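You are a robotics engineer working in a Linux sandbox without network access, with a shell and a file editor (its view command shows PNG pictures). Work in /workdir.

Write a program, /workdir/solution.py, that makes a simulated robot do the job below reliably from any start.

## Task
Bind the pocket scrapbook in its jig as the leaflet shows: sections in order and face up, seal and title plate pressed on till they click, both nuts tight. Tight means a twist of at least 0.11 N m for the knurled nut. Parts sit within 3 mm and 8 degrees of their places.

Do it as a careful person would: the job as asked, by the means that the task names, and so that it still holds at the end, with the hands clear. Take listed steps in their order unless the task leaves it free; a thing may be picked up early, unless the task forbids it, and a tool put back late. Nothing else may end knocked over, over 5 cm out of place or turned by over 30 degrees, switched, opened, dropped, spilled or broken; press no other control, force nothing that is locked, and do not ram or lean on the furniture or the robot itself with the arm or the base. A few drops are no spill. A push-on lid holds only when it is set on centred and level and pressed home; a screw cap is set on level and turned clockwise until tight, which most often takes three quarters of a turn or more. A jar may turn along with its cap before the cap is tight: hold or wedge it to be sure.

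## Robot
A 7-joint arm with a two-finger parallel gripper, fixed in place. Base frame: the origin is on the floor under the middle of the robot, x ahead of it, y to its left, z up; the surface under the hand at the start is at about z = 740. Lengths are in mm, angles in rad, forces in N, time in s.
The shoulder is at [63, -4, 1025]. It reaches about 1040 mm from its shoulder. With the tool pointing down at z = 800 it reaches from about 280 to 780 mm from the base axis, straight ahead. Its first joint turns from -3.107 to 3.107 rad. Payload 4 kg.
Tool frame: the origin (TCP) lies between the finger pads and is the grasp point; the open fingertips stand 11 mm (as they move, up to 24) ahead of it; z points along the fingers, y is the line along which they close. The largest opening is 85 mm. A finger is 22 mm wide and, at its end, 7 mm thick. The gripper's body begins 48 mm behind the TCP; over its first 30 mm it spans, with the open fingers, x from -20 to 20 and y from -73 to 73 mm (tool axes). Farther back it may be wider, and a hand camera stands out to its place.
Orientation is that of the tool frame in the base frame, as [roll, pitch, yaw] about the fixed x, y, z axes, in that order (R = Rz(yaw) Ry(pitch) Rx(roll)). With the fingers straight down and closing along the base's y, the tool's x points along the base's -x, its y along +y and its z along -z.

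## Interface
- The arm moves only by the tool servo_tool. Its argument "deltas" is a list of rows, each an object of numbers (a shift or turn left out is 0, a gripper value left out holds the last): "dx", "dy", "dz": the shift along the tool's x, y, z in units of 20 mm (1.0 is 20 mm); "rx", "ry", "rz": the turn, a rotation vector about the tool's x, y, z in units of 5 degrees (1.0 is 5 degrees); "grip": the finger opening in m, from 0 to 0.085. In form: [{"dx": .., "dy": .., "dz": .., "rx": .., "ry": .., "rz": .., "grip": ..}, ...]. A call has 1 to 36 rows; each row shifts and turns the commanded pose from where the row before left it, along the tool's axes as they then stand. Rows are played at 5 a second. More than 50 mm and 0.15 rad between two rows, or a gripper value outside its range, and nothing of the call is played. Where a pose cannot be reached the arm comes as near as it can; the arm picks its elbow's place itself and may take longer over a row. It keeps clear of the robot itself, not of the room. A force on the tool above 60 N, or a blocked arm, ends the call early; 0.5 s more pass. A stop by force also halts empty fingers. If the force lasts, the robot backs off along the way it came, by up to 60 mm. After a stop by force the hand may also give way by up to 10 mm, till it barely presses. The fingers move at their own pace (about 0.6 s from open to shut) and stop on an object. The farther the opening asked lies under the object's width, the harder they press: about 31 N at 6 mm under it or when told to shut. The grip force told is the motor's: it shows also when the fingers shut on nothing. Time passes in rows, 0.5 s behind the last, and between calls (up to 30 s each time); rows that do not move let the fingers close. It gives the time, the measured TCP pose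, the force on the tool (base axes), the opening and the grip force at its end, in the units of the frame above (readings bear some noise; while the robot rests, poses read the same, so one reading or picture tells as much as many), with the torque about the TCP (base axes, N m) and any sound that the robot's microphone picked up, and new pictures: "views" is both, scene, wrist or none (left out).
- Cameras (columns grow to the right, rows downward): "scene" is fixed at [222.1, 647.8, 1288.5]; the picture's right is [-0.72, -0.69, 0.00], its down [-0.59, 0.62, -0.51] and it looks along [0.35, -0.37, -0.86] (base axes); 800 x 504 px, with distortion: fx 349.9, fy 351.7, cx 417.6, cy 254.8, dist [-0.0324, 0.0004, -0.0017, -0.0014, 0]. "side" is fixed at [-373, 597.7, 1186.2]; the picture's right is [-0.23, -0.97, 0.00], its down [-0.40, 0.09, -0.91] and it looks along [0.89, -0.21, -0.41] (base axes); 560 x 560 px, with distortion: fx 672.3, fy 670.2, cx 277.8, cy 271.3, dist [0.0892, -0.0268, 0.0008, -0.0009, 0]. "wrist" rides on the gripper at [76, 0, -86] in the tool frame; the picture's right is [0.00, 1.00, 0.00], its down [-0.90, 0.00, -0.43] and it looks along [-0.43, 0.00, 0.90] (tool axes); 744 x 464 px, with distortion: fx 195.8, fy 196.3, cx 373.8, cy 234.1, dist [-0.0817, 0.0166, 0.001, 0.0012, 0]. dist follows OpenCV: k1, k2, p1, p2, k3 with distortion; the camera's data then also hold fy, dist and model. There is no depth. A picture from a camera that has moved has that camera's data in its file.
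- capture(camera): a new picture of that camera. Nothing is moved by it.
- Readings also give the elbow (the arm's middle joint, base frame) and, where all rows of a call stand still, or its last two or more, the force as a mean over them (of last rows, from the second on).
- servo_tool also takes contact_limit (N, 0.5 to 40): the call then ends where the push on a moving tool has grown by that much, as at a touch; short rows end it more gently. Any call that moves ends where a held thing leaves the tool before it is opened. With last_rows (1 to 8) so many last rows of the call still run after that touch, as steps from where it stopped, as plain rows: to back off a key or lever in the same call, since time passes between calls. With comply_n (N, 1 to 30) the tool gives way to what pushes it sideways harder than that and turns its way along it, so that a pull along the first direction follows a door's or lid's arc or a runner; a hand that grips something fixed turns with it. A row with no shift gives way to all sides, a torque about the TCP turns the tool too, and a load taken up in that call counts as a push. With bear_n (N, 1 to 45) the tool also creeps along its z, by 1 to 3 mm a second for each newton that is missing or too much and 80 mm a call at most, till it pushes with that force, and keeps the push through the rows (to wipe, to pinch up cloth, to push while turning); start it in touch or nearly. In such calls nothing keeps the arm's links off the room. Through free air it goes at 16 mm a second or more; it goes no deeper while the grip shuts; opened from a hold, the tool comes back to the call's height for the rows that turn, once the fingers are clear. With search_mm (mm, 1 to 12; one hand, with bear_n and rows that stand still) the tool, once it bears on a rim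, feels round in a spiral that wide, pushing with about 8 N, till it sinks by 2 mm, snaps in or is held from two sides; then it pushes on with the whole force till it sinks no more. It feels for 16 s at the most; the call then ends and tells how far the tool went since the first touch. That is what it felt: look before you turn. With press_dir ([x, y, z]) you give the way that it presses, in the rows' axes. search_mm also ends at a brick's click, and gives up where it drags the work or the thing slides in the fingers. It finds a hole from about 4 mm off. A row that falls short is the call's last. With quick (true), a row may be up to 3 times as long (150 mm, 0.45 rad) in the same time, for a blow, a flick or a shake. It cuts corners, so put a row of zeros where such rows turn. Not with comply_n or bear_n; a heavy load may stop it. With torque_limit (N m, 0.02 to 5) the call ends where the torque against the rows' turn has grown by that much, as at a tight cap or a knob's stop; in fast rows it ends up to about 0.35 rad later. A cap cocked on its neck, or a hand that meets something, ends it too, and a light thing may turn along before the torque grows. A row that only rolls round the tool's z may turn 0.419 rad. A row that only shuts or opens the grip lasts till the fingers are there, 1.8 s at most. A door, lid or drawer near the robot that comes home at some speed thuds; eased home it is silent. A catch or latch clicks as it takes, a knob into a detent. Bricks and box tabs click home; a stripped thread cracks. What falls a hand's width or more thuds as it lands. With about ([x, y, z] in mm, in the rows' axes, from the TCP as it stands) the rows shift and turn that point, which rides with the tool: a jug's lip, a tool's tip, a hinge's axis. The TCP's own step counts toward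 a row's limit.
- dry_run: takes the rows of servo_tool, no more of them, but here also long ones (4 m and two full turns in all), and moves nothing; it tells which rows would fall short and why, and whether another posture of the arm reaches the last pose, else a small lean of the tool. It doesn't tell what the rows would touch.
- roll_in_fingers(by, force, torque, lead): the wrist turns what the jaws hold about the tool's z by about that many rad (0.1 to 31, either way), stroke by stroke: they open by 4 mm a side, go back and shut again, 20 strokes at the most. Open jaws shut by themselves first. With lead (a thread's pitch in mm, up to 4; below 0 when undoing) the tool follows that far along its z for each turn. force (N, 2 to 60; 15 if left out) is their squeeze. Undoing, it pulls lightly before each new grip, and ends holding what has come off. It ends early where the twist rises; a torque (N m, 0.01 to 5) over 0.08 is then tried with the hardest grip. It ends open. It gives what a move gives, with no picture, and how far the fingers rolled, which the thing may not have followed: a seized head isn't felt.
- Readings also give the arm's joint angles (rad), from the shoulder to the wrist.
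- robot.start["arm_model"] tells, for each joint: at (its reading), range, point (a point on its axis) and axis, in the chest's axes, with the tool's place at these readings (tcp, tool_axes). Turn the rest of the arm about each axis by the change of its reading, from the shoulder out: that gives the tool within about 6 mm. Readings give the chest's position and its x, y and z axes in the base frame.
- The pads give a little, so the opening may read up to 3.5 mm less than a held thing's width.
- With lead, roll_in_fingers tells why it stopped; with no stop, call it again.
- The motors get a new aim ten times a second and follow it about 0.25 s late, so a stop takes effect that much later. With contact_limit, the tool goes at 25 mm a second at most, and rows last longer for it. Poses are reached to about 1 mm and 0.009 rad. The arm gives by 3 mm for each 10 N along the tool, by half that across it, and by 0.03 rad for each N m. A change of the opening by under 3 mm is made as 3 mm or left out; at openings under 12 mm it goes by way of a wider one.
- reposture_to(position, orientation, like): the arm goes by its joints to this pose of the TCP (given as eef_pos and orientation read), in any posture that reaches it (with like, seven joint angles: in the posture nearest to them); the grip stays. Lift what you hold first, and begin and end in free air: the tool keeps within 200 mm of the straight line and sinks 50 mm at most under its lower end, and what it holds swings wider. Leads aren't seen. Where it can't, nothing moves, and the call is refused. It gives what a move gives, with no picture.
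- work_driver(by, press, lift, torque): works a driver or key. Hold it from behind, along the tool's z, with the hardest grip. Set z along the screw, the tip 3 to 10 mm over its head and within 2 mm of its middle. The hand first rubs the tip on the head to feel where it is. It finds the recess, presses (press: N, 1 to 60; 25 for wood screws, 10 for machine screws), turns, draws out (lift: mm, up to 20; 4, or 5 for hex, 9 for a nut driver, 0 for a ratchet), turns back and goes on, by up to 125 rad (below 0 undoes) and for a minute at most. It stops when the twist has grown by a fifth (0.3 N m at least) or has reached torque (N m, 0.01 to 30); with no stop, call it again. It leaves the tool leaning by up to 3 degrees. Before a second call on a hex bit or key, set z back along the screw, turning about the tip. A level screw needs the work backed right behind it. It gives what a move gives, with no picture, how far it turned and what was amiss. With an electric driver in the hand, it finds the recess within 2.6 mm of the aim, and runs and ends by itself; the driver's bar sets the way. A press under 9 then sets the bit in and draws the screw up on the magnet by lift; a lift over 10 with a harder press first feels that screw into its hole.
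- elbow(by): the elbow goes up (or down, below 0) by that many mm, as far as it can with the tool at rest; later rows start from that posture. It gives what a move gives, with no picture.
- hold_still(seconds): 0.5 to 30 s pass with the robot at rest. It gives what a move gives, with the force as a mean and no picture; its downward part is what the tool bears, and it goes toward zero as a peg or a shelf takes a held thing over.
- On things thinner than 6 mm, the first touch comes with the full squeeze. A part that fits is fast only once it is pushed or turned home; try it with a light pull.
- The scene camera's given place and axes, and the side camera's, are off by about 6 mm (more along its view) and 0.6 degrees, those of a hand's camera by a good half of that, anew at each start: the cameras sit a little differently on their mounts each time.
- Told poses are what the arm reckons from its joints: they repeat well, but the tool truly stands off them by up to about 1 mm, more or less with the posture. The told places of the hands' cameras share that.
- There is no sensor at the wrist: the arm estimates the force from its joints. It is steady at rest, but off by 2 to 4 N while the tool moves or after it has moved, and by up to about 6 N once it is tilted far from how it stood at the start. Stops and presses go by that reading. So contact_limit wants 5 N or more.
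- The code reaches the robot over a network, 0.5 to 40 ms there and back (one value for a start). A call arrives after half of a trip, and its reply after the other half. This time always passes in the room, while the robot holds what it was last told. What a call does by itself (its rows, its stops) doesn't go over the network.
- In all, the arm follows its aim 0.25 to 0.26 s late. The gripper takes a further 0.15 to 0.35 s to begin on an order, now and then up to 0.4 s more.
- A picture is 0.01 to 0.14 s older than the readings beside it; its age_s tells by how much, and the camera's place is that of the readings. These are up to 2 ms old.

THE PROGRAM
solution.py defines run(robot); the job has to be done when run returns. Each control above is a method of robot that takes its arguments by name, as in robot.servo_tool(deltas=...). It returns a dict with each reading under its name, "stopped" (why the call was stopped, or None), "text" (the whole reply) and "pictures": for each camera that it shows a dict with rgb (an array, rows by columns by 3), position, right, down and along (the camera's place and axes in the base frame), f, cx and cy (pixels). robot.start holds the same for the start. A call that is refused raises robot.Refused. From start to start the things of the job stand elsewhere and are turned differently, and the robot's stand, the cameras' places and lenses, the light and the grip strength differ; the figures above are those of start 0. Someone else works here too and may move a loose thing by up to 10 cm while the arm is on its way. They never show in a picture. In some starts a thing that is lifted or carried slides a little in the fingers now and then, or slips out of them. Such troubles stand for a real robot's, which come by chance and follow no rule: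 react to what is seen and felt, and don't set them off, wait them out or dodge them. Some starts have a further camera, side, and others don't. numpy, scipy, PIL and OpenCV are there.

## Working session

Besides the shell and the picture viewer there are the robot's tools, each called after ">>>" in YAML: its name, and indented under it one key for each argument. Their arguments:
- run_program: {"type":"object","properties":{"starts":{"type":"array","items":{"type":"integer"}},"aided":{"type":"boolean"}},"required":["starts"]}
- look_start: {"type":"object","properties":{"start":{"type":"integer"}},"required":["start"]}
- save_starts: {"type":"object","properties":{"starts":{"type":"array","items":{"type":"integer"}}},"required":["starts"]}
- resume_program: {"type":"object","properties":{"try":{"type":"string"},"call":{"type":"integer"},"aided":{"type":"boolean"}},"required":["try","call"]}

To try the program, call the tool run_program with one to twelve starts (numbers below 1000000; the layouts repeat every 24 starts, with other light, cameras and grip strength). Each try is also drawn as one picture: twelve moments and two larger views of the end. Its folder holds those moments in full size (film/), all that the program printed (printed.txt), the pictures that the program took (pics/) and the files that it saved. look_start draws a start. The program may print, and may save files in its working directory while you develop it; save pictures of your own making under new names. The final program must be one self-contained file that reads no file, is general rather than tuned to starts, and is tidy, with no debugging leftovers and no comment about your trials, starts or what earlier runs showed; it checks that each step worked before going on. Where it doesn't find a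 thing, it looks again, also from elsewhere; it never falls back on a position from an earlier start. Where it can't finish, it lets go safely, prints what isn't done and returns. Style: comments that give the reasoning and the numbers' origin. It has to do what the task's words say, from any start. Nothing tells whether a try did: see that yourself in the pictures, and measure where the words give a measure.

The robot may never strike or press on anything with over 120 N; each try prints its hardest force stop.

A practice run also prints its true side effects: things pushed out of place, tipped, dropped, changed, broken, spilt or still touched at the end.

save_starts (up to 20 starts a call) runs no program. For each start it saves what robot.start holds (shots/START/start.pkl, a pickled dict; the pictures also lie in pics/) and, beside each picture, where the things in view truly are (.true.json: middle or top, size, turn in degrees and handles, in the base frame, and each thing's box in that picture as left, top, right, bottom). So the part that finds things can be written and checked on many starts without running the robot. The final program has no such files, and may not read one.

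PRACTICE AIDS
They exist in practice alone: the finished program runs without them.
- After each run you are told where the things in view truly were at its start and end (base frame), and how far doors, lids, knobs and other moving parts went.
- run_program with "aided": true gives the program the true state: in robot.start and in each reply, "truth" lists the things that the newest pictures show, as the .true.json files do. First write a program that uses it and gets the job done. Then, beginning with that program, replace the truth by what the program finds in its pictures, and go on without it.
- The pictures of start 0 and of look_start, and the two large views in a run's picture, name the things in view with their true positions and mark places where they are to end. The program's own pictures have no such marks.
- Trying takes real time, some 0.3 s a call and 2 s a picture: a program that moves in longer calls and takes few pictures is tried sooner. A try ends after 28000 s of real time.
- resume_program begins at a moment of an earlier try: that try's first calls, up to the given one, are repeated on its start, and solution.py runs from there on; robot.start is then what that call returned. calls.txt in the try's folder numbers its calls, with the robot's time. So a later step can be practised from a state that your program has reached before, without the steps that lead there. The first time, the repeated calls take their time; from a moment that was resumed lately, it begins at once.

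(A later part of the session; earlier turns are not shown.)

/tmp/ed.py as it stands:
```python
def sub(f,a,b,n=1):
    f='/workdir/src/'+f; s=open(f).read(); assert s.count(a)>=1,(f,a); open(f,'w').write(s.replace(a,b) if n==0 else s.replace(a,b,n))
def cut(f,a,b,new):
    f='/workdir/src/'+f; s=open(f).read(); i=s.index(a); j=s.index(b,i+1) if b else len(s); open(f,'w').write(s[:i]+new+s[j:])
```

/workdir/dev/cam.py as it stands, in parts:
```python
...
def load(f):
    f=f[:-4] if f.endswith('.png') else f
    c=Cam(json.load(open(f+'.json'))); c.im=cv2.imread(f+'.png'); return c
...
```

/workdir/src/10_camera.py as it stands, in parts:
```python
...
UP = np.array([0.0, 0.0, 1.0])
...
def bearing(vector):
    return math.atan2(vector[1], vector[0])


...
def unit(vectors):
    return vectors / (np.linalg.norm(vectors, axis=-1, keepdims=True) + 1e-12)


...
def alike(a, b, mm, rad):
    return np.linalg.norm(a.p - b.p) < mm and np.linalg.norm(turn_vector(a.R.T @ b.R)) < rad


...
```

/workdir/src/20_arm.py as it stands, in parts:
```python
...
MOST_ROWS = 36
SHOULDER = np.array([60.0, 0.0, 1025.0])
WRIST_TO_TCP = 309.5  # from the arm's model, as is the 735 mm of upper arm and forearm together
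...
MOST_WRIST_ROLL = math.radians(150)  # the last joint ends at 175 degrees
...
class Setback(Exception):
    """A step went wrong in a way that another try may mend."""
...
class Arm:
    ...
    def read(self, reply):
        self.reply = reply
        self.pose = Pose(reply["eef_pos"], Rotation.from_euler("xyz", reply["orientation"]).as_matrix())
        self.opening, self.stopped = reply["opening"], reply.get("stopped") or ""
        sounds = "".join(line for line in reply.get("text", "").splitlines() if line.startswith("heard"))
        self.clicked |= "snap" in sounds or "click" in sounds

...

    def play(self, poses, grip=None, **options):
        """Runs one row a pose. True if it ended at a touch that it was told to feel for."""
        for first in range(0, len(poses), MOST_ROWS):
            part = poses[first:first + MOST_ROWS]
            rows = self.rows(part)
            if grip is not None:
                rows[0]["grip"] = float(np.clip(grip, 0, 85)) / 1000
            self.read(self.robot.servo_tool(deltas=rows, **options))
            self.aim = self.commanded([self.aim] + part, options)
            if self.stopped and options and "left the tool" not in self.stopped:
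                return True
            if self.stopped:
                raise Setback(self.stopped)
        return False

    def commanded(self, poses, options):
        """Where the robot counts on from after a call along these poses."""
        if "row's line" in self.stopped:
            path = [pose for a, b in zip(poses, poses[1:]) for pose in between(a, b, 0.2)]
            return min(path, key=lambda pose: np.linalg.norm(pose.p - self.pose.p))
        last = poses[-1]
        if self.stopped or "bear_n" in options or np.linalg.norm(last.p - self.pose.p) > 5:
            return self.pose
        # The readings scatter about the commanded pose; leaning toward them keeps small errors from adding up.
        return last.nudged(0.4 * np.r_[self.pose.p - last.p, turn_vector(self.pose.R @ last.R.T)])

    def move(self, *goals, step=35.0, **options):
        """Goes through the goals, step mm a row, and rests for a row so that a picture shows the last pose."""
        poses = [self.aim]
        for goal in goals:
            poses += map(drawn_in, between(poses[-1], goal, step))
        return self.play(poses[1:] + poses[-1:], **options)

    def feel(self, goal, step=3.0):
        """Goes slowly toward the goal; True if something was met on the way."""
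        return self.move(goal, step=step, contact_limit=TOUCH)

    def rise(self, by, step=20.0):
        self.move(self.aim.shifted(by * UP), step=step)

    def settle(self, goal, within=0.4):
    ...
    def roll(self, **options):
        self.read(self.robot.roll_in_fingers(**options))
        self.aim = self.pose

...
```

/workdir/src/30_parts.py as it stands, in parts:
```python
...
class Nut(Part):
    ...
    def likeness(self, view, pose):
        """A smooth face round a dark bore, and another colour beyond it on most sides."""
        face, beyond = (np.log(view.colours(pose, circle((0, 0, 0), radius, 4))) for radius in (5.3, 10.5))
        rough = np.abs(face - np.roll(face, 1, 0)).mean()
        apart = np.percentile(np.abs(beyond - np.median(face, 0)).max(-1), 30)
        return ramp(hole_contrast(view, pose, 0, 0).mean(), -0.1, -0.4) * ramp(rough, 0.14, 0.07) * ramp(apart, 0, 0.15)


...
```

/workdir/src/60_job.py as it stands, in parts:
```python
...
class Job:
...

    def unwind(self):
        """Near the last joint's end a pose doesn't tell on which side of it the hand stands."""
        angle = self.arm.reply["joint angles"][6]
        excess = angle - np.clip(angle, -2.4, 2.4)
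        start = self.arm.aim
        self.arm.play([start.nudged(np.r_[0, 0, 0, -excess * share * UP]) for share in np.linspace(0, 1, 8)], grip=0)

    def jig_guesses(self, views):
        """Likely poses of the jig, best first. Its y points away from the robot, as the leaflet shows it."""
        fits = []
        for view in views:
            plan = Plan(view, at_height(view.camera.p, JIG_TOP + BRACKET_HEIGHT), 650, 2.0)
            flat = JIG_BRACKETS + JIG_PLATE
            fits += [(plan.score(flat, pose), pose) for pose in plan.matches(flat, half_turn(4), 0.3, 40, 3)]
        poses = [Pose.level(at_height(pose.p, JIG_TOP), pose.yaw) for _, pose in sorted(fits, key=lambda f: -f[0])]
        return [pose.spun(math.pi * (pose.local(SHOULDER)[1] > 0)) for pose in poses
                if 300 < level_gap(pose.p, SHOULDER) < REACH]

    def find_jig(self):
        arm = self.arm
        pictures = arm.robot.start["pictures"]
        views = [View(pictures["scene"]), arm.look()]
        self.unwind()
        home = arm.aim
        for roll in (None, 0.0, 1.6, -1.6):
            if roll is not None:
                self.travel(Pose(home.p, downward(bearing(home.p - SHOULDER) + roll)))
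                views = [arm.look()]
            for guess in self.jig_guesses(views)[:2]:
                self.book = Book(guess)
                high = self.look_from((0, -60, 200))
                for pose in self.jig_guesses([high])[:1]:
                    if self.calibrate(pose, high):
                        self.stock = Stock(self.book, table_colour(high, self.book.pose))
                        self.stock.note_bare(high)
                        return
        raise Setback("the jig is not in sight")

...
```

View /workdir/view/a.png

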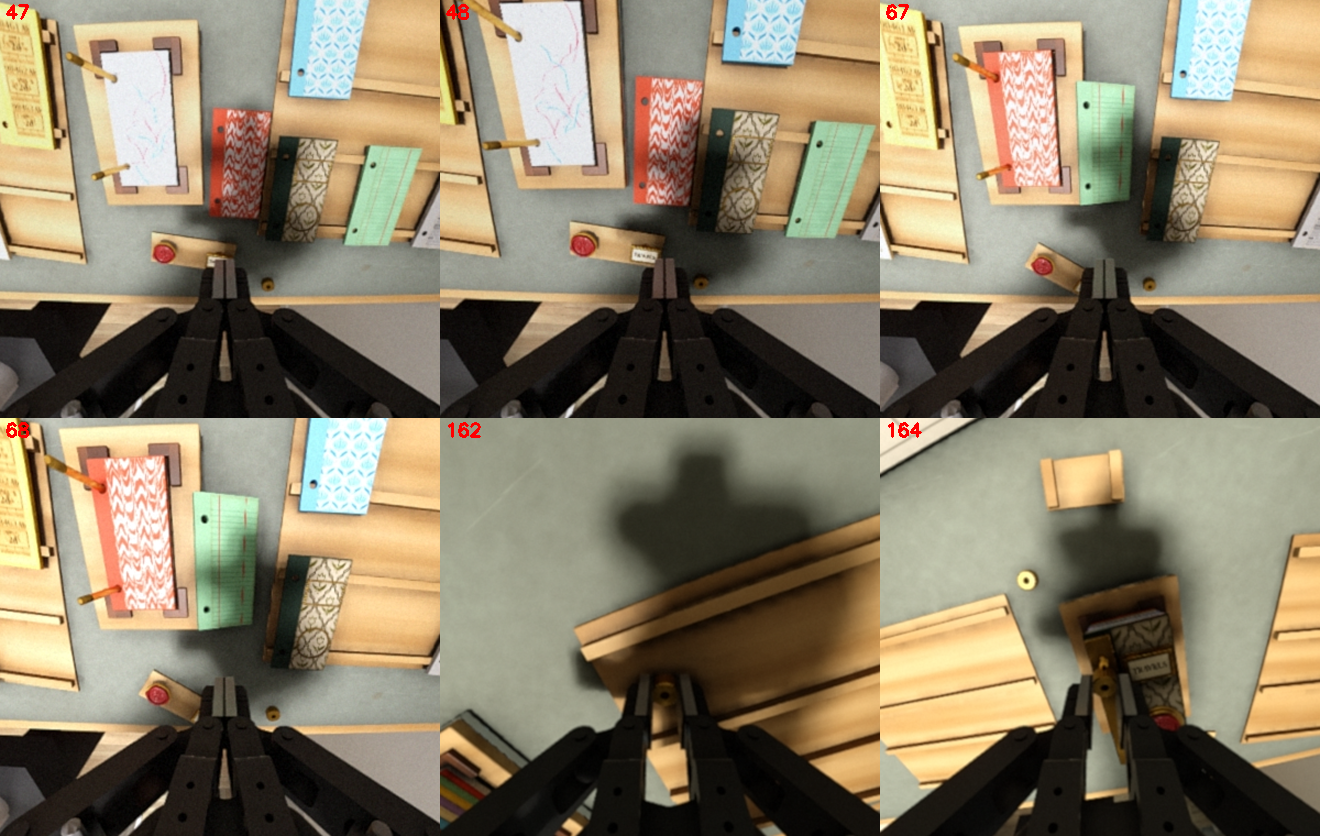

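```bash
cd /workdir/runs && for d in 02[0-3]_start*; do [ -f $d/log.txt ] && { echo "## $d $(tail -1 $d/log.txt | cut -c1-40)"; awk '/\] ==/{h=$0} /STOP.*left the tool/{print substr(h,1,55); sub(/stopped.*measured one/,""); print "    " substr($0,1,100)}' $d/log.txt | head -12; }; done
```

```text
## 021_start4 [683 c493 v172] END cpu 132
[112 c69 v31] == thread road map section cpu 26
    [146 c92 v37] STOP  (-116.3,-18.8,860.1 y90.4 t0.1) [2.4, 1.0, 1.2] 43.5
[112 c69 v31] == thread road map section cpu 26
    [167 c109 v43] STOP  (-21.9,-35.1,859.6 y89.1 t1.7) [1.8, -0.6, 0.4] 44.4
## 022_start24 [82 c52 v26] END
## 022_start25 [81 c52 v26] END
## 022_start26 [81 c52 v26] END
## 022_start27 [83 c52 v26] END
## 022_start28 [83 c52 v26] END
## 022_start29 [82 c52 v26] END
## 022_start30 [80 c52 v26] END
## 022_start31 [82 c52 v26] END
## 022_start32 [82 c52 v26] END
## 022_start33 [83 c52 v26] END
## 022_start34 [82 c52 v26] END
## 022_start35 [80 c52 v26] END
## 023_start0 [1344 c850 v259] END cpu 128
[879 c572 v173] == screw_on cpu 67
    [945 c611 v182] STOP  (69.3,-40.3,794.5 y60.1 t0.0) [0.0, -2.2, 0.7] 5.9
[879 c572 v173] == screw_on cpu 67
    [1082 c679 v202] STOP  (-26.5,-132.1,795.1 y60.9 t0.6) [0.6, -1.0, 0.6] 5.9
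[879 c572 v173] == screw_on cpu 67
    [1339 c848 v259] STOP  (-186.0,-30.7,795.6 y72.1 t0.2) [0.8, -1.0, 1.3] 6.4
## 023_start1 [1366 c681 v217] END cpu 3807
## 023_start2 [1409 c842 v291] END cpu 125
[296 c194 v66] == thread postage section cpu 32
    [327 c211 v70] STOP  (160.8,-36.4,794.7 y94.6 t45.2) [1.6, 1.7, -1.2] 44.5
## 023_start29 [947 c479 v196] END cpu 301
## 023_start4 [1712 c919 v304] END cpu 91
[164 c106 v41] == thread marbled section cpu 24
    [189 c124 v46] STOP  (-0.0,-0.2,840.7 y90.8 t2.8) [2.4, -0.7, 1.7] 44.4
[629 c466 v149] == thread brass strip cpu 51
    [695 c495 v158] STOP  (-9.1,-134.6,794.3 y87.3 t0.9) [2.5, -1.5, 0.5] 6.0
[750 c529 v168] == screw_on cpu 58
    [884 c582 v181] STOP  (-103.9,-134.8,794.9 y45.2 t0.3) [0.5, -1.5, 0.0] 6.0
## 023_start7 [1452 c980 v348] END cpu 96
[806 c560 v176] == thread brass strip cpu 56
    [827 c573 v180] STOP  (41.0,73.5,833.8 y32.5 t6.2) [-2.3, 1.3, -1.2] 0.0
```

```bash
cd /workdir/runs && for s in 101 96 105; do sed -n '/== press_on title/,/== thread brass/p' 024_start$s/log.txt | grep -v "feel\|bear\|HEARD\|note title" | cut -c1-170; done; grep -h "\] cal" 024_start101/log.txt 024_start96/log.txt 024_start105/log.txt
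```

```text
[494 c356 v123] == press_on title plate cpu 52
[505 c362 v126]   locate q 0.68 (-12.1,-161.4,756.0 y-5.5 t0.0) from (-12.1,-161.4,756.0 y-9.2 t0.0)
[506 c363 v126]  grasp title plate (-12.1,-161.4,756.0 y-5.5 t0.0) side 0 lean [0. 0.] roll -44 doubt 3.4 w 0.1
[508 c365 v126]   reach_down True (-12.1,-161.4,756.0 y-5.5 t0.0)
[509 c366 v126]   grip 8 18.0 [1.2, -1.5, 0.5]
[509 c367 v127]   hold [-0.08  0.    0.13] [-0.21 -0.17 -0.02] seen [-0.48  0.   -0.03] sup 0.77 0.67 op 18.0
[515 c370 v128]   book (0.9,0.3,757.7 y0.5 t0.0)
[519 c372 v129]   hold [-0.08  0.    0.13] [-0.21 -0.17 -0.02] seen [-0.48  0.   -0.03] sup 0.99 0.98 op 18.0
[520 c373 v129]   offer (0, 0, 0) (10.6,24.5,837.8 y0.6 t0.1) goal (10.3,24.3,832.6 y0.6 t0.3)
[528 c377 v129]  TOUCH 0.6
[531 c380 v129] == press_on seal cpu 56
[534 c382 v130]   note seal [('(-75.5,-157.1,758.0 y-5.5 t0.0)', 0.58)]
[535 c384 v131]   locate q 0.68 (-75.6,-157.4,758.0 y-1.0 t0.0) from (-75.5,-157.1,758.0 y-5.5 t0.0)
[536 c385 v131]  grasp seal (-75.6,-157.4,758.0 y-1.0 t0.0) side 0 lean [0. 0.] roll -46 doubt 8.4 w 0.1
[539 c387 v131]   reach_down True (-75.6,-157.4,758.0 y-1.0 t0.0)
[540 c388 v131]   grip 18 28.1 [0.7, -0.9, 2.0]
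[540 c389 v132]   hold [0.01 0.   0.1 ] [ 0.03 -0.11 -0.29] seen [ 0.39 -0.67  0.27] sup 0.67 0.65 op 28.1
[545 c392 v133]   book (1.2,0.9,757.2 y0.0 t0.0)
[549 c394 v134]   hold MOVED [ 0.06  0.18 -3.07] [ 0.04 -0.1  -0.03] seen [ 0.44 -0.48 -2.9 ] sup 0.39 0.56 op 27.3
[550 c395 v134]   offer (0, 0, 0) (10.8,-23.0,841.4 y-0.1 t0.1) goal (10.7,-23.3,835.5 y0.1 t0.1)
[557 c399 v134]  TOUCH 0.0
[561 c402 v134] == thread brass strip cpu 57
[479 c362 v126] == press_on title plate cpu 48
[488 c368 v129]   locate q 0.7 (18.5,-114.3,756.0 y4.8 t0.0) from (18.5,-114.3,756.0 y3.6 t0.0)
[490 c369 v129]  grasp title plate (18.5,-114.3,756.0 y4.8 t0.0) side 0 lean [0. 0.] roll -38 doubt 2.2 w 0.1
[492 c371 v129]   reach_down True (18.5,-114.3,756.0 y4.8 t0.0)
[493 c372 v129]   grip 8 17.9 [0.6, -0.6, 1.6]
[493 c373 v130]   hold [0.12 0.   0.54] [-0.32  0.    0.03] seen [ 0.01 -0.    0.6 ] sup 0.5 0.63 op 17.9
[500 c376 v131]   book (0.3,0.3,757.8 y0.0 t0.0)
[503 c378 v132]   hold [0.12 0.   0.54] [-0.32  0.    0.03] seen [ 0.01 -0.    0.6 ] sup 0.73 0.75 op 17.9
[507 c381 v132]   offer (0, 0, 0) (9.8,24.5,838.0 y0.1 t0.4) goal (9.7,24.2,832.2 y0.0 t0.3)
[514 c385 v132]  TOUCH 0.9
[517 c388 v132] == press_on seal cpu 51
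[519 c390 v133]   note seal []
[519 c390 v133]   FORGET seal (-45.3,-119.6,758.0 y4.8 t0.0)
[523 c392 v134]   note seal [('(-44.4,-120.1,767.0 y4.8 t0.0)', 0.79)]
[528 c394 v135]   note seal [('(-45.0,-121.0,767.1 y4.8 t0.0)', 0.79)]
[530 c396 v136]   locate q 0.61 (-44.8,-122.0,758.0 y5.6 t0.0) from (-45.0,-121.0,767.1 y4.8 t0.0)
[530 c397 v136]  grasp seal (-44.8,-122.0,758.0 y5.6 t0.0) side 0 lean [0. 0.] roll -42 doubt 4.3 w 0.1
[533 c399 v136]   reach_down True (-44.8,-122.0,758.0 y5.6 t0.0)
[534 c400 v136]   grip 18 28.1 [-0.9, 0.3, 2.0]
[534 c401 v137]   hold [0.19 0.   0.1 ] [-0.03 -0.   -0.02] seen [0.74 0.08 0.29] sup 0.73 0.71 op 28.1
[540 c404 v138]   book (1.0,0.8,757.0 y0.1 t0.0)
[544 c406 v139]   hold [0.19 0.   0.1 ] [-0.03 -0.   -0.02] seen [0.74 0.08 0.29] sup 0.54 0.55 op 28.1
[545 c407 v139]   offer (0, 0, 0) (10.3,-23.2,838.0 y0.1 t0.1) goal (10.4,-23.2,832.3 y0.1 t0.0)
[552 c411 v139]  TOUCH 0.6
[555 c414 v139] == thread brass strip cpu 53
[518 c376 v132] == press_on title plate cpu 49
[528 c382 v135]   locate q 0.79 (61.5,-139.7,756.0 y-15.6 t0.0) from (61.3,-139.6,756.0 y-16.0 t0.0)
[529 c383 v135]  grasp title plate (61.5,-139.7,756.0 y-15.6 t0.0) side 0 lean [0. 0.] roll -78 doubt 2.9 w 0.1
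[531 c385 v135]   reach_down True (61.5,-139.7,756.0 y-15.6 t0.0)
[532 c386 v135]   grip 8 18.0 [-2.6, 2.1, 0.3]
[532 c387 v136]   hold [0.19 0.   0.23] [ 0.15 -0.11 -0.13] seen [-0.08  0.    0.23] sup 0.72 0.71 op 18.0
[539 c390 v137]   book (-0.3,0.3,757.7 y0.2 t0.0)
[543 c392 v138]   hold [0.19 0.   0.23] [ 0.15 -0.11 -0.13] seen [-0.08  0.    0.23] sup 0.55 0.55 op 18.0
[544 c393 v138]   offer (0, 0, 0) (9.1,24.3,838.6 y0.4 t0.2) goal (8.9,24.4,832.5 y0.4 t0.2)
[551 c397 v138]  TOUCH 1.1
[555 c400 v138] == press_on seal cpu 52
[557 c402 v139]   note seal [('(0.7,-122.1,758.0 y-15.6 t0.0)', 0.54)]
[558 c404 v140]   locate q 0.6 (0.5,-122.6,758.0 y-13.9 t0.0) from (0.7,-122.1,758.0 y-15.6 t0.0)
[560 c405 v140]  grasp seal (0.5,-122.6,758.0 y-13.9 t0.0) side 0 lean [0. 0.] roll -84 doubt 9.2 w 0.1
[562 c407 v140]   reach_down True (0.5,-122.6,758.0 y-13.9 t0.0)
[563 c408 v140]   grip 18 28.0 [-1.2, 3.5, 0.0]
[563 c409 v141]   hold [-0.02  0.    0.  ] [-0.38  0.    0.03] seen [ 0.4  -1.36  0.08] sup 0.55 0.5 op 28.0
[569 c412 v142]   book (-0.3,0.2,757.9 y0.1 t0.0)
[573 c414 v143]   hold [-0.02  0.    0.  ] [-0.38  0.    0.03] seen [ 0.4  -1.36  0.08] sup 0.67 0.64 op 28.0
[574 c415 v143]   offer (0, 0, 0) (9.1,-23.7,837.8 y0.0 t0.3) goal (9.2,-23.9,832.4 y0.1 t0.4)
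[582 c419 v143]  TOUCH 0.8
[585 c422 v143] == thread brass strip cpu 53
[30 c16 v8] cal True [387.33 446.47 758.  ] 2.51 [-0.87 -0.46  4.11  0.01 -0.28  0.16]
[30 c16 v8] cal True [425.6  470.33 758.  ] -0.02 [-1.14 -0.13 -3.95 -0.42 -0.13 -0.06]
[31 c16 v8] cal True [224.33 569.78 758.  ] 0.07 [-2.24  1.45  1.17 -0.09  0.38  0.39]
```

```bash
cd /workdir && cp -r src /tmp/src_024 && python - <<'E'
import sys; sys.path.insert(0,'/tmp')
from ed import *
# ---- arm
sub('20_arm.py','''        self.opening, self.stopped = reply["opening"], reply.get("stopped") or ""
''','''        self.opening, self.stopped = reply["opening"], reply.get("stopped") or ""
        self.strained = "out of reach" in reply.get("text", "")
''')
cut('20_arm.py','    def play(self, poses','    def commanded(','''    def play(self, poses, grip=None, **options):
        """Runs one row a pose. True if it ended at a touch that it was told to feel for."""
        far = not options and max(np.linalg.norm(pose.p - self.aim.p) for pose in poses) > 60
        count = 6 if far and max(pose.tilt for pose in poses) > 0.15 else MOST_ROWS
        for first in range(0, len(poses), count):
            if far:
                self.raise_elbow()
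            part = poses[first:first + count]
            rows = self.rows(part)
            if grip is not None:
                rows[0]["grip"] = float(np.clip(grip, 0, 85)) / 1000
            self.read(self.robot.servo_tool(deltas=rows, **options))
            self.aim = self.commanded([self.aim] + part, options)
            if self.stopped and options and "left the tool" not in self.stopped:
                return True
            if self.stopped or (self.strained and not alike(self.pose, part[-1], 5, 0.05)):
                raise Setback(self.stopped or "the arm can't get there")
        return False

    def swivel(self):
        """The angle by which the elbow stands aside from its highest place."""
        axis = unit(self.pose((0, 0, -WRIST_TO_TCP)) - SHOULDER)
        aside, elbow = unit(np.cross(UP, axis)), self.reply["elbow"] - SHOULDER
        return math.atan2(elbow @ aside, elbow @ np.cross(axis, aside))

    def raise_elbow(self):
        """The elbow drifts aside when the hand leans at long reach, and then the wrist's joints run out."""
        for _ in range(4):
            if abs(self.swivel()) > 0.35:  # what MOST_WRIST_ROLL leaves to spare
                self.read(self.robot.elbow(by=100))

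    def straighten(self):
        """Goes into the plain posture, with the elbow up and the wrist unrolled. It takes free air all round."""
        away = bearing(self.pose.p - SHOULDER)
        with contextlib.suppress(self.robot.Refused):
            self.read(self.robot.reposture_to(position=self.pose.p.tolist(), orientation=[math.pi, 0.0, away],
                                              like=[away, 0.3, 0.0, 1.5, 0.0, 1.3, 0.0]))
            self.aim = self.pose

''')
cut('60_job.py','    def unwind(self):','    def jig_guesses(','')
sub('60_job.py','''        self.unwind()
        home = arm.aim
''','''        arm.straighten()  # it may start with the elbow swung out, or a joint near its end
        home = arm.aim
''')
# ---- parts
sub('30_parts.py','''        rough = np.abs(face - np.roll(face, 1, 0)).mean()
''','''        rough = np.abs(face - (np.roll(face, 1, 0) + np.roll(face, -1, 0)) / 2).mean()  # a gleam changes smoothly
''')
E
cd dev && cat t23.py | head -40; python -c "
import json; d=json.load(open('nuts.json')); print(list(d.items())[:2])"; ls ../sv | tr '\n' ' '; ls ../sv/0
```

```text
from lib import *
import pickle
from multiprocessing import Pool
cv2.setNumThreads(1)
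M=json.load(open('mounts.json')); NUTS=json.load(open('nuts.json'))
K={'back':(BACK,['back cover'],(1,8,9,10),(751,)),'strip':(STRIP,['brass spine strip'],(1,14,7,9),(751,)),'plate':(PLATE,['title plate'],(1,6,8,15),(751,)),'seal':(SEAL,['bee seal medallion'],(1,6,8,15),(751,)),
 'nut':(NUT,[],(1,6,7,8,9,14,15),(740,)),'board':(BOARDS[0],[b.name.replace(' section','') for b in BOARDS],(1,6,7,8,9,11,12,13),(751,))}
def one(a):
    kind,s=a; part,names,ks,rests=K[kind]; part.least=.35
    T=tr(s); rows=[]
    C={n:(np.array(T[n]['centre']),T[n]['yaw'],T[n]['tilt']) for n in names if n in T}
    if kind=='nut': C={f'nut{i}':(np.array(p),0,0) for i,p in enumerate(NUTS[s])}
    for k in ks:
        v=sv(s,k,np.array(M[str(s)]))
        for f in part.sightings(v,v.camera.p,280,rests):
            c=f.pose([0,0,28.5]) if kind=='back' else f.pose.p
            n=min(C,key=lambda n:level_gap(C[n][0],c)) if C else None; g=level_gap(C[n][0],c) if C else 99
            rows.append(dict(s=s,k=k,n=n if g<(25 if kind=='back' else 8) else None,sup=f.support,shown=f.shown,q=part.quality(f),p=f.pose.p,R=f.pose.R,dyaw=math.degrees(wrap(f.pose.yaw-math.radians(C[n][1]))) if C else 0))
    return rows
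if __name__=='__main__':
    P=Pool(2)
    for kind in K: pickle.dump(sum(P.map(one,[(kind,s) for s in range(24)]),[]),open(f'det_{kind}.pkl','wb'))
0 1 10 11 12 13 14 15 16 17 18 19 2 20 21 22 23 3 4 5 6 7 8 9 calls.txt
film
film.png
pics
printed.txt
solution.py
truth.json
v00.json
v00.png
v01.json
v01.png
v02.json
v02.png
v03.json
v03.png
v04.json
v04.png
v05.json
v05.png
v06.json
v06.png
v07.json
v07.png
v08.json
v08.png
v09.json
v09.png
v10.json
v10.png
v11.json
v11.png
v12.json
v12.png
v13.json
v13.png
v14.json
v14.png
v15.json
v15.pngTraceback (most recent call last):
  File "<string>", line 2, in <module>
    import json; d=json.load(open('nuts.json')); print(list(d.items())[:2])
                                                            ^^^^^^^
AttributeError: 'list' object has no attribute 'items'
```

```bash
cd /workdir; wc -l src/*; cat src/00_head* src/10_camera* src/15_search*
```

```text
    13 src/00_head.py
   355 src/10_camera.py
    58 src/15_search.py
   172 src/20_arm.py
   368 src/30_parts.py
    87 src/40_book.py
   210 src/50_stock.py
   114 src/57_grasp.py
   628 src/60_job.py
  2005 total
"""Binds the pocket scrapbook."""
import contextlib
import copy
import functools
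import itertools
import math

import cv2
import numpy as np
from scipy.optimize import linear_sum_assignment
from scipy.spatial.transform import Rotation


# ---------------------------------------------------------------- geometry

UP = np.array([0.0, 0.0, 1.0])


def heading(angle):
    """Level unit vector at this angle from the base's x."""
    return np.array([math.cos(angle), math.sin(angle), 0.0])


def bearing(vector):
    return math.atan2(vector[1], vector[0])


def wrap(angle):
    return (angle + math.pi) % (2 * math.pi) - math.pi


def turn(rotation_vector):
    return cv2.Rodrigues(np.asarray(rotation_vector, float))[0]


def turn_vector(matrix):
    return Rotation.from_matrix(matrix).as_rotvec()


def unit(vectors):
    return vectors / (np.linalg.norm(vectors, axis=-1, keepdims=True) + 1e-12)


def at_height(point, z):
    return np.array([point[0], point[1], z], float)


def level_gap(a, b):
    return math.hypot(a[0] - b[0], a[1] - b[1])


def ramp(value, bad, good):
    return float(np.clip((value - bad) / (good - bad), 0, 1))


class Pose:
    """A frame: origin p (mm) and axes R (columns). pose(points) gives its points in the parent frame."""

    def __init__(self, p, R=np.eye(3)):
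        self.p, self.R = np.array(p, float), np.array(R, float)

    @staticmethod
    def level(p, yaw):
        return Pose(p, turn(UP * yaw))

    def __call__(self, points):
        return np.asarray(points, float) @ self.R.T + self.p

    def __matmul__(self, other):
        return Pose(self(other.p), self.R @ other.R)

    def local(self, points):
        return (np.asarray(points, float) - self.p) @ self.R

    def inverse(self):
        return Pose(-self.p @ self.R, self.R.T)

    def shifted(self, by):
        return Pose(self.p + by, self.R)

    def at_height(self, z):
        return Pose(at_height(self.p, z), self.R)

    def along_sight(self, eye, z):
        """Slid along the line from eye to height z: one picture tells a direction much better than a distance."""
        return self.shifted((self.p - eye) * (z - self.p[2]) / (self.p[2] - eye[2]))

    def nudged(self, six):
        """Shifted by six[:3] and turned about its own origin by six[3:], both in the parent's axes."""
        return Pose(self.p + six[:3], turn(six[3:]) @ self.R)

    def spun(self, angle):
        return Pose(self.p, self.R @ turn(UP * angle))

    @property
    def yaw(self):
        return bearing(self.R[:, 0])

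    @property
    def tilt(self):
        return math.acos(min(1.0, abs(self.R[2, 2])))


def alike(a, b, mm, rad):
    return np.linalg.norm(a.p - b.p) < mm and np.linalg.norm(turn_vector(a.R.T @ b.R)) < rad


# ---------------------------------------------------------------- pictures

def fingertip(opening):
    """How far the fingertips stand ahead of the TCP; felt by touching the table at these openings."""
    return float(np.interp(opening, [0, 16, 28, 40, 54, 66, 85], [24.0, 24.3, 23.9, 22.8, 20.6, 17.4, 11.0]))


def box_corners(xs, ys, zs):
    return np.array([(x, y, z) for x in xs for y in ys for z in zs], float)


def hand_hulls(opening):
    """Convex pieces that cover the gripper, in the tool frame: body, then pad, back and links of each finger."""
    tip, half = fingertip(opening), opening / 2
    hulls = [np.vstack([box_corners((-16, 16), (-35, 35), (-49,)), box_corners((-38, 38), (-45, 45), (-75, -100))])]
    for side in (-1, 1):
        def span(x, inner, outer, *zs):
            return box_corners((-x, x), (side * inner, side * outer), zs)

        knuckle = span(14, half + 6, half + 16, tip - 38)
        hulls += [span(11, half, half + 7.5, tip, tip - 38), np.vstack([span(8, half + 6, half + 10, tip - 8), knuckle]),
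                  np.vstack([knuckle, span(19, half + 5, half + 22, tip - 50), span(20, 8, 64 + half / 4, -62, -90)])]
    return hulls


class View:
    """One picture and its camera. mount is the found error of the hand camera's told pose, in its own axes."""

    def __init__(self, picture, mount=np.zeros(6), tool=None, opening=0.0):
        self.rgb = np.asarray(picture["rgb"], np.float32)
        u, _, vt = np.linalg.svd(np.array([picture["right"], picture["down"], picture["along"]], float).T)
        self.told = Pose(picture["position"], u @ vt)
        self.focal = np.array([picture["f"], picture.get("fy", picture["f"])], float)
        self.middle = np.array([picture["cx"], picture["cy"]], float)
        self.dist = np.array(picture.get("dist", np.zeros(5)), float)
        self.tool, self.opening = tool, opening
        self.remount(mount)
        self.clear = np.ones(self.rgb.shape[:2], np.uint8)
        if tool is not None:
            for hull in hand_hulls(opening):
                self.blank(tool(hull))

    def remount(self, mount):
        self.camera = self.told @ Pose(mount[:3], turn(mount[3:]))

    def recoloured(self, rgb):
        other = copy.copy(self)
        other.rgb = np.asarray(rgb, np.float32)
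        return other

    def through_lens(self, rays):
        """The pixels for these slopes (right, down) of the line of sight."""
        x, y = rays[..., 0], rays[..., 1]
        r2 = np.minimum(x * x + y * y, 9.0)  # the lens polynomial means nothing far outside the picture
        k1, k2, p1, p2, k3 = self.dist
        gain = 1 + r2 * (k1 + r2 * (k2 + r2 * k3))
        return self.middle + self.focal * np.stack([x * gain + 2 * p1 * x * y + p2 * (r2 + 2 * x * x),
                                                    y * gain + p1 * (r2 + 2 * y * y) + 2 * p2 * x * y], -1)

    def project(self, points):
        local = self.camera.local(points)
        depth = local[..., 2:]
        return np.where(depth > 1.0, self.through_lens(local[..., :2] / np.maximum(depth, 1.0)), -1e4)

    def blank(self, hull, margin=2):
        """Leaves out the part of the picture that a convex body covers."""
        local = self.camera.local(hull)
        ring = cv2.convexHull((local[:, :2] / np.maximum(local[:, 2:], 8.0)).astype(np.float32))
        # Points between the corners follow the bend that the wide lens gives a straight edge.
        rays = ring + (np.roll(ring, -1, 0) - ring) * np.linspace(0, 1, 20)[:, None]
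        outline = [self.through_lens(rays.reshape(-1, 2)).round().astype(np.int32)]
        cv2.fillPoly(self.clear, outline, 0)
        cv2.polylines(self.clear, outline, True, 0, 2 * margin)

    def sample(self, pixels):
        """Colours at these pixels, and whether each lies in the picture and clear of the hand."""
        grid = pixels.reshape(pixels.shape[0], -1, 2).astype(np.float32)
        colours = cv2.remap(self.rgb, grid, None, cv2.INTER_CUBIC, borderMode=cv2.BORDER_REPLICATE)
        seen = cv2.remap(self.clear, grid, None, cv2.INTER_NEAREST) > 0
        return colours.reshape(pixels.shape[:-1] + (3,)), seen.reshape(pixels.shape[:-1])

    def colours(self, pose, outline):
        """The colours in sight along an outline, lifted off zero so that ratios hold in deep shade."""
        colours, seen = self.sample(self.project(pose(outline.points.reshape(-1, 3))))
        return np.maximum(colours[seen], 0) + 8 if seen.any() else np.ones((1, 3))

    def plan(self, pose, half, step):
        """The picture redrawn on a plane: rows run along the pose's y, columns along its x."""
        xs, ys = (np.arange(-round(h / step), round(h / step) + 1) * step for h in half)
        points = pose(np.stack(np.broadcast_arrays(xs[None, :], ys[:, None], 0.0), -1))
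        return self.sample(self.project(points)) + (points,)


# ---------------------------------------------------------------- fitting outlines to pictures

SAMPLES = 6  # per piece of an outline; their mean profile evens out grain and printed patterns


class Outline:
    """Short pieces of a thing's edges in its own frame.

    points, out (away from the thing) and along are pieces x SAMPLES x 3. sign is +1 where the outside is the
    brighter side, -1 where it is the darker, 0 where that isn't known.
    """

    def __init__(self, points, out, along, sign=0, weight=1.0):
        self.points = np.asarray(points, float)
        self.out, self.along = (np.broadcast_to(v, self.points.shape) for v in (out, along))
        self.sign, self.weight = (np.broadcast_to(v, len(self.points)).astype(float) for v in (sign, weight))

    def __add__(self, other):
        return Outline(*(np.concatenate([getattr(self, name), getattr(other, name)])
                         for name in ("points", "out", "along", "sign", "weight")))

    def only(self, keep):
        return Outline(self.points[keep], self.out[keep], self.along[keep], self.sign[keep], self.weight[keep])

    def moved(self, by, trust=1.0):
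        return Outline(self.points + by, self.out, self.along, self.sign, self.weight * trust)

    def facing(self, eye):
        """Tangent of the angle under which the wall below each piece is seen; below 0 the wall is hidden."""
        sight = eye - self.points.mean(1)
        return (sight * self.out.mean(1)).sum(1) / np.maximum(sight[:, 2], 1.0)

    def upper_rim(self, eye):
        """A wall in view adds its foot as a second edge close by, so its rim is trusted less."""
        return Outline(self.points, self.out, self.along, self.sign,
                       self.weight * np.where(self.facing(eye) > 0.03, 0.3, 1.0))

    def silhouette(self, eye, height):
        """The outer edge of a body of one colour: the foot of walls in view, the rim of the others."""
        drop = np.where(self.facing(eye) > 0, height, 0.0)[:, None, None] * UP
        return Outline(self.points - drop, self.out, self.along, self.sign, self.weight)


def joined(outlines):
    first, *others = outlines
    return sum(others, first)


def spread(pieces):
    return ((np.arange(pieces * SAMPLES) + 0.5) / (pieces * SAMPLES)).reshape(pieces, SAMPLES, 1)


def line(start, end, out, piece=10.0, **kind):
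    start, end = np.asarray(start, float), np.asarray(end, float)
    pieces = max(1, round(np.linalg.norm(end - start) / piece))
    return Outline(start + spread(pieces) * (end - start), out, unit(end - start), **kind)


def polygon(corners, z=0.0, trim=1.5, piece=10.0, **kind):
    """Sides of a polygon, each cut short by trim at its corners, which blur rounds off."""
    corners = np.array([at_height(c, z) for c in corners])
    following = np.roll(corners, -1, 0)
    sense = np.sign(np.cross(corners, following)[:, 2].sum())
    return joined(line(a + unit(b - a) * trim, b - unit(b - a) * trim, sense * np.cross(unit(b - a), UP), piece, **kind)
                  for a, b in zip(corners, following))


def rectangle(half, **kind):
    x, y = half
    return polygon([(x, -y), (x, y), (-x, y), (-x, -y)], **kind)


def circle(centre, radius, pieces=8, **kind):
    angles = spread(pieces)[..., 0] * 2 * math.pi
    out = np.stack([np.cos(angles), np.sin(angles), 0 * angles], -1)
    return Outline(np.asarray(centre, float) + radius * out, out, np.cross(UP, out), **kind)


def rod(eye, foot, low, high, radius, **kind):
    """The two silhouette lines of an upright rod."""
    foot = np.asarray(foot, float)
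    sight = at_height(eye - foot, 0.0)
    side = unit(np.cross(UP, sight))
    left, right = (line(foot + s * radius * side + low * UP, foot + s * radius * side + high * UP, s * side, **kind)
                   for s in (-1, 1))
    return left + right


class Edges:
    """Where a picture shows the pieces of an outline, looked for within reach pixels of a supposed pose."""

    def __init__(self, view, outline, pose, reach):
        world = pose(outline.points)
        pixels = view.project(world)
        along = unit(view.project(world + 0.5 * outline.along @ pose.R.T) - pixels)
        normal = along[..., ::-1] * [1, -1]
        outward = view.project(world + 0.5 * outline.out @ pose.R.T) - pixels
        normal = normal * np.where((normal * outward).sum(-1, keepdims=True) < 0, -1, 1)
        steps = np.arange(-reach - 1.0, reach + 1.01, 0.25)
        colours, seen = view.sample(pixels[:, :, None] + normal[:, :, None] * steps[:, None])
        profile = colours.mean(1)
        # The step over 1.5 pixels, relative to the brightness there, so that shade and full light count alike.
        step = (profile[:, 6:] - profile[:, :-6]) / (profile.mean((1, 2)) + 40)[:, None, None]
        strength = np.sqrt((step ** 2).mean(-1))
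        strength[step.mean(-1) * outline.sign[:, None] < 0] = 0
        offsets, inner = steps[4:-4], strength[:, 1:-1]
        peak = (inner >= strength[:, :-2]) & (inner > strength[:, 2:])
        best = (peak * inner * np.exp(-(offsets / reach) ** 2)).argmax(1)
        rows = np.arange(len(best))
        before, top, after = (strength[rows, best + k] for k in range(3))
        offset = offsets[best] + 0.125 * (before - after) / np.minimum(before - 2 * top + after, -1e-6)
        visible = seen[:, :, len(steps) // 2 - 4:len(steps) // 2 + 5].all((1, 2)) & seen[rows, :, best + 4].all(1)
        found = visible & peak[rows, best] & (top > 0.025)
        self.view, self.outline, self.found, self.visible = view, outline, found, visible
        self.points, self.normal = outline.points[found], normal[found]
        self.target = (pixels * normal).sum(-1).mean(1)[found] + offset[found]
        self.weight = (outline.weight * np.minimum(top / 0.12, 1.0))[found]

    def errors(self, pose):
        return (self.view.project(pose(self.points)) * self.normal).sum(-1).mean(1) - self.target


EDGE_NOISE = 0.35  # pixels; the scatter of a piece about a good fit


class Fit:
    """The pose of a thing from its outline in one or more views.

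    shape(eye) gives the outline as seen from eye (in the thing's frame). The guess holds the result with the
    spreads in sigma (mm, rad; its own axes). Where mount is given, the hand camera's mount is refined too.
    support is the share of the pieces in sight that lie on an edge; shown is the share in sight.
    """

    def __init__(self, views, shape, guess, sigma, reaches=(5, 3, 2, 1.5), mount=None):
        sigma = np.array(sigma if mount is None else (*sigma, *MOUNT_SIGMA), float)
        state = np.zeros(6) if mount is None else np.r_[np.zeros(6), mount]

        def pose_at(values):
            if mount is not None:
                for view in views:
                    view.remount(values[6:])
            return guess @ Pose(values[:3], turn(values[3:6]))

        def errors_at(values):
            pose = pose_at(values)
            return np.concatenate([e.errors(pose) for e in edges])

        probe = np.tile([1e-2] * 3 + [1e-4] * 3, len(state) // 6)
        for reach in reaches:
            pose = pose_at(state)
            edges = [Edges(view, shape(pose.local(view.camera.p)), pose, reach) for view in views]
            weight = np.concatenate([e.weight for e in edges])
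            errors = errors_at(state)
            slopes = np.stack([errors_at(state + d) - errors for d in np.diag(probe)], 1) / probe
            change = np.zeros(len(state))
            for width in np.geomspace(reach, max(reach / 4, 0.5), 6):  # stray edges lose their say step by step
                trust = weight / (1 + ((errors + slopes @ change) / width) ** 2) ** 2 / EDGE_NOISE ** 2
                normal = slopes.T @ (slopes * trust[:, None]) + np.diag(sigma ** -2)
                change = -np.linalg.solve(normal, slopes.T @ (trust * errors) + state / sigma ** 2)
            state = state + change
        self.pose, self.mount, self.edges = pose_at(state), state[6:], edges
        in_sight = sum((e.outline.weight * e.visible).sum() for e in edges)
        self.support = (weight * np.exp(-(errors_at(state) / 0.9) ** 2)).sum() / max(in_sight, 1e-6)
        self.shown = in_sight / sum(e.outline.weight.sum() for e in edges)


# The hand camera is told to be off by about 3.5 mm (more along its view) and 0.35 degrees.
MOUNT_SIGMA = (5.0, 5.0, 10.0, 0.01, 0.01, 0.01)


# ---------------------------------------------------------------- searching pictures

class Plan:
    """A picture redrawn from above on a level plane, to be searched for outlines."""

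    def __init__(self, view, centre, half, step):
        self.view, self.step = view, step
        self.rgb, self.seen, self.points = view.plan(Pose(centre), (half, half), step)
        # Very flat lines of sight smear the picture beyond use.
        sight = view.camera.p - self.points
        self.seen &= sight[..., 2] > 0.42 * np.linalg.norm(sight, axis=-1)
        smooth = cv2.GaussianBlur(self.rgb, (0, 0), 0.7)
        level = smooth.mean(-1, keepdims=True) + 40
        gx, gy = (cv2.Sobel(smooth, cv2.CV_32F, dx, 1 - dx) / 8 / level for dx in (1, 0))
        self.steepness = np.sqrt((gx * gx + gy * gy).mean(-1))
        # An edge's direction as a doubled angle is the same for either sense of the step, and sums to
        # nothing over a pattern. Its length nears 1 for a clear edge, however strong.
        scale = self.seen / (self.steepness ** 2 + 0.025 ** 2)
        self.field = [cv2.GaussianBlur((part.mean(-1) * scale).astype(np.float32), (0, 0), 0.6)
                      for part in (gx * gx - gy * gy, 2 * gx * gy)]

    def scores(self, outline, yaw):
        """For each place, the mean agreement of the edges there with the outline at this yaw (1 at best)."""
        R = turn(UP * yaw)
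        points = outline.points.reshape(-1, 3) @ R.T
        angle = np.arctan2(*(outline.out.reshape(-1, 3) @ R.T)[:, 1::-1].T)
        weight = np.repeat(outline.weight, SAMPLES) / outline.weight.sum() / SAMPLES
        cells = np.round(points[:, 1::-1] / self.step).astype(int)
        half = np.abs(cells).max(0)
        total = 0
        for part, wave in zip(self.field, (np.cos, np.sin)):
            kernel = np.zeros(2 * half + 1, np.float32)
            np.add.at(kernel, tuple((cells + half).T), weight * wave(2 * angle))
            total = total + cv2.filter2D(part, -1, kernel, borderType=cv2.BORDER_CONSTANT)
        return total

    def score(self, outline, pose):
        return self.scores(outline, pose.yaw).flat[np.linalg.norm(self.points - pose.p, axis=-1).argmin()]

    def matches(self, outline, yaws, least, apart, most=12):
        """The best places and yaws for a flat outline, at least apart mm from each other."""
        best, which = np.full(self.seen.shape, -1.0, np.float32), np.zeros(self.seen.shape)
        for yaw in yaws:
            scores = self.scores(outline, yaw)
            which[scores > best] = yaw
            best = np.maximum(best, scores)
        found = []
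        while len(found) < most and best.max() > least:
            cell = np.unravel_index(best.argmax(), best.shape)
            found.append(Pose.level(self.points[cell], which[cell]))
            cv2.circle(best, (int(cell[1]), int(cell[0])), round(apart / self.step), -1.0, -1)
        return found


def half_turn(step_degrees):
    return np.radians(np.arange(0, 180, step_degrees))
```

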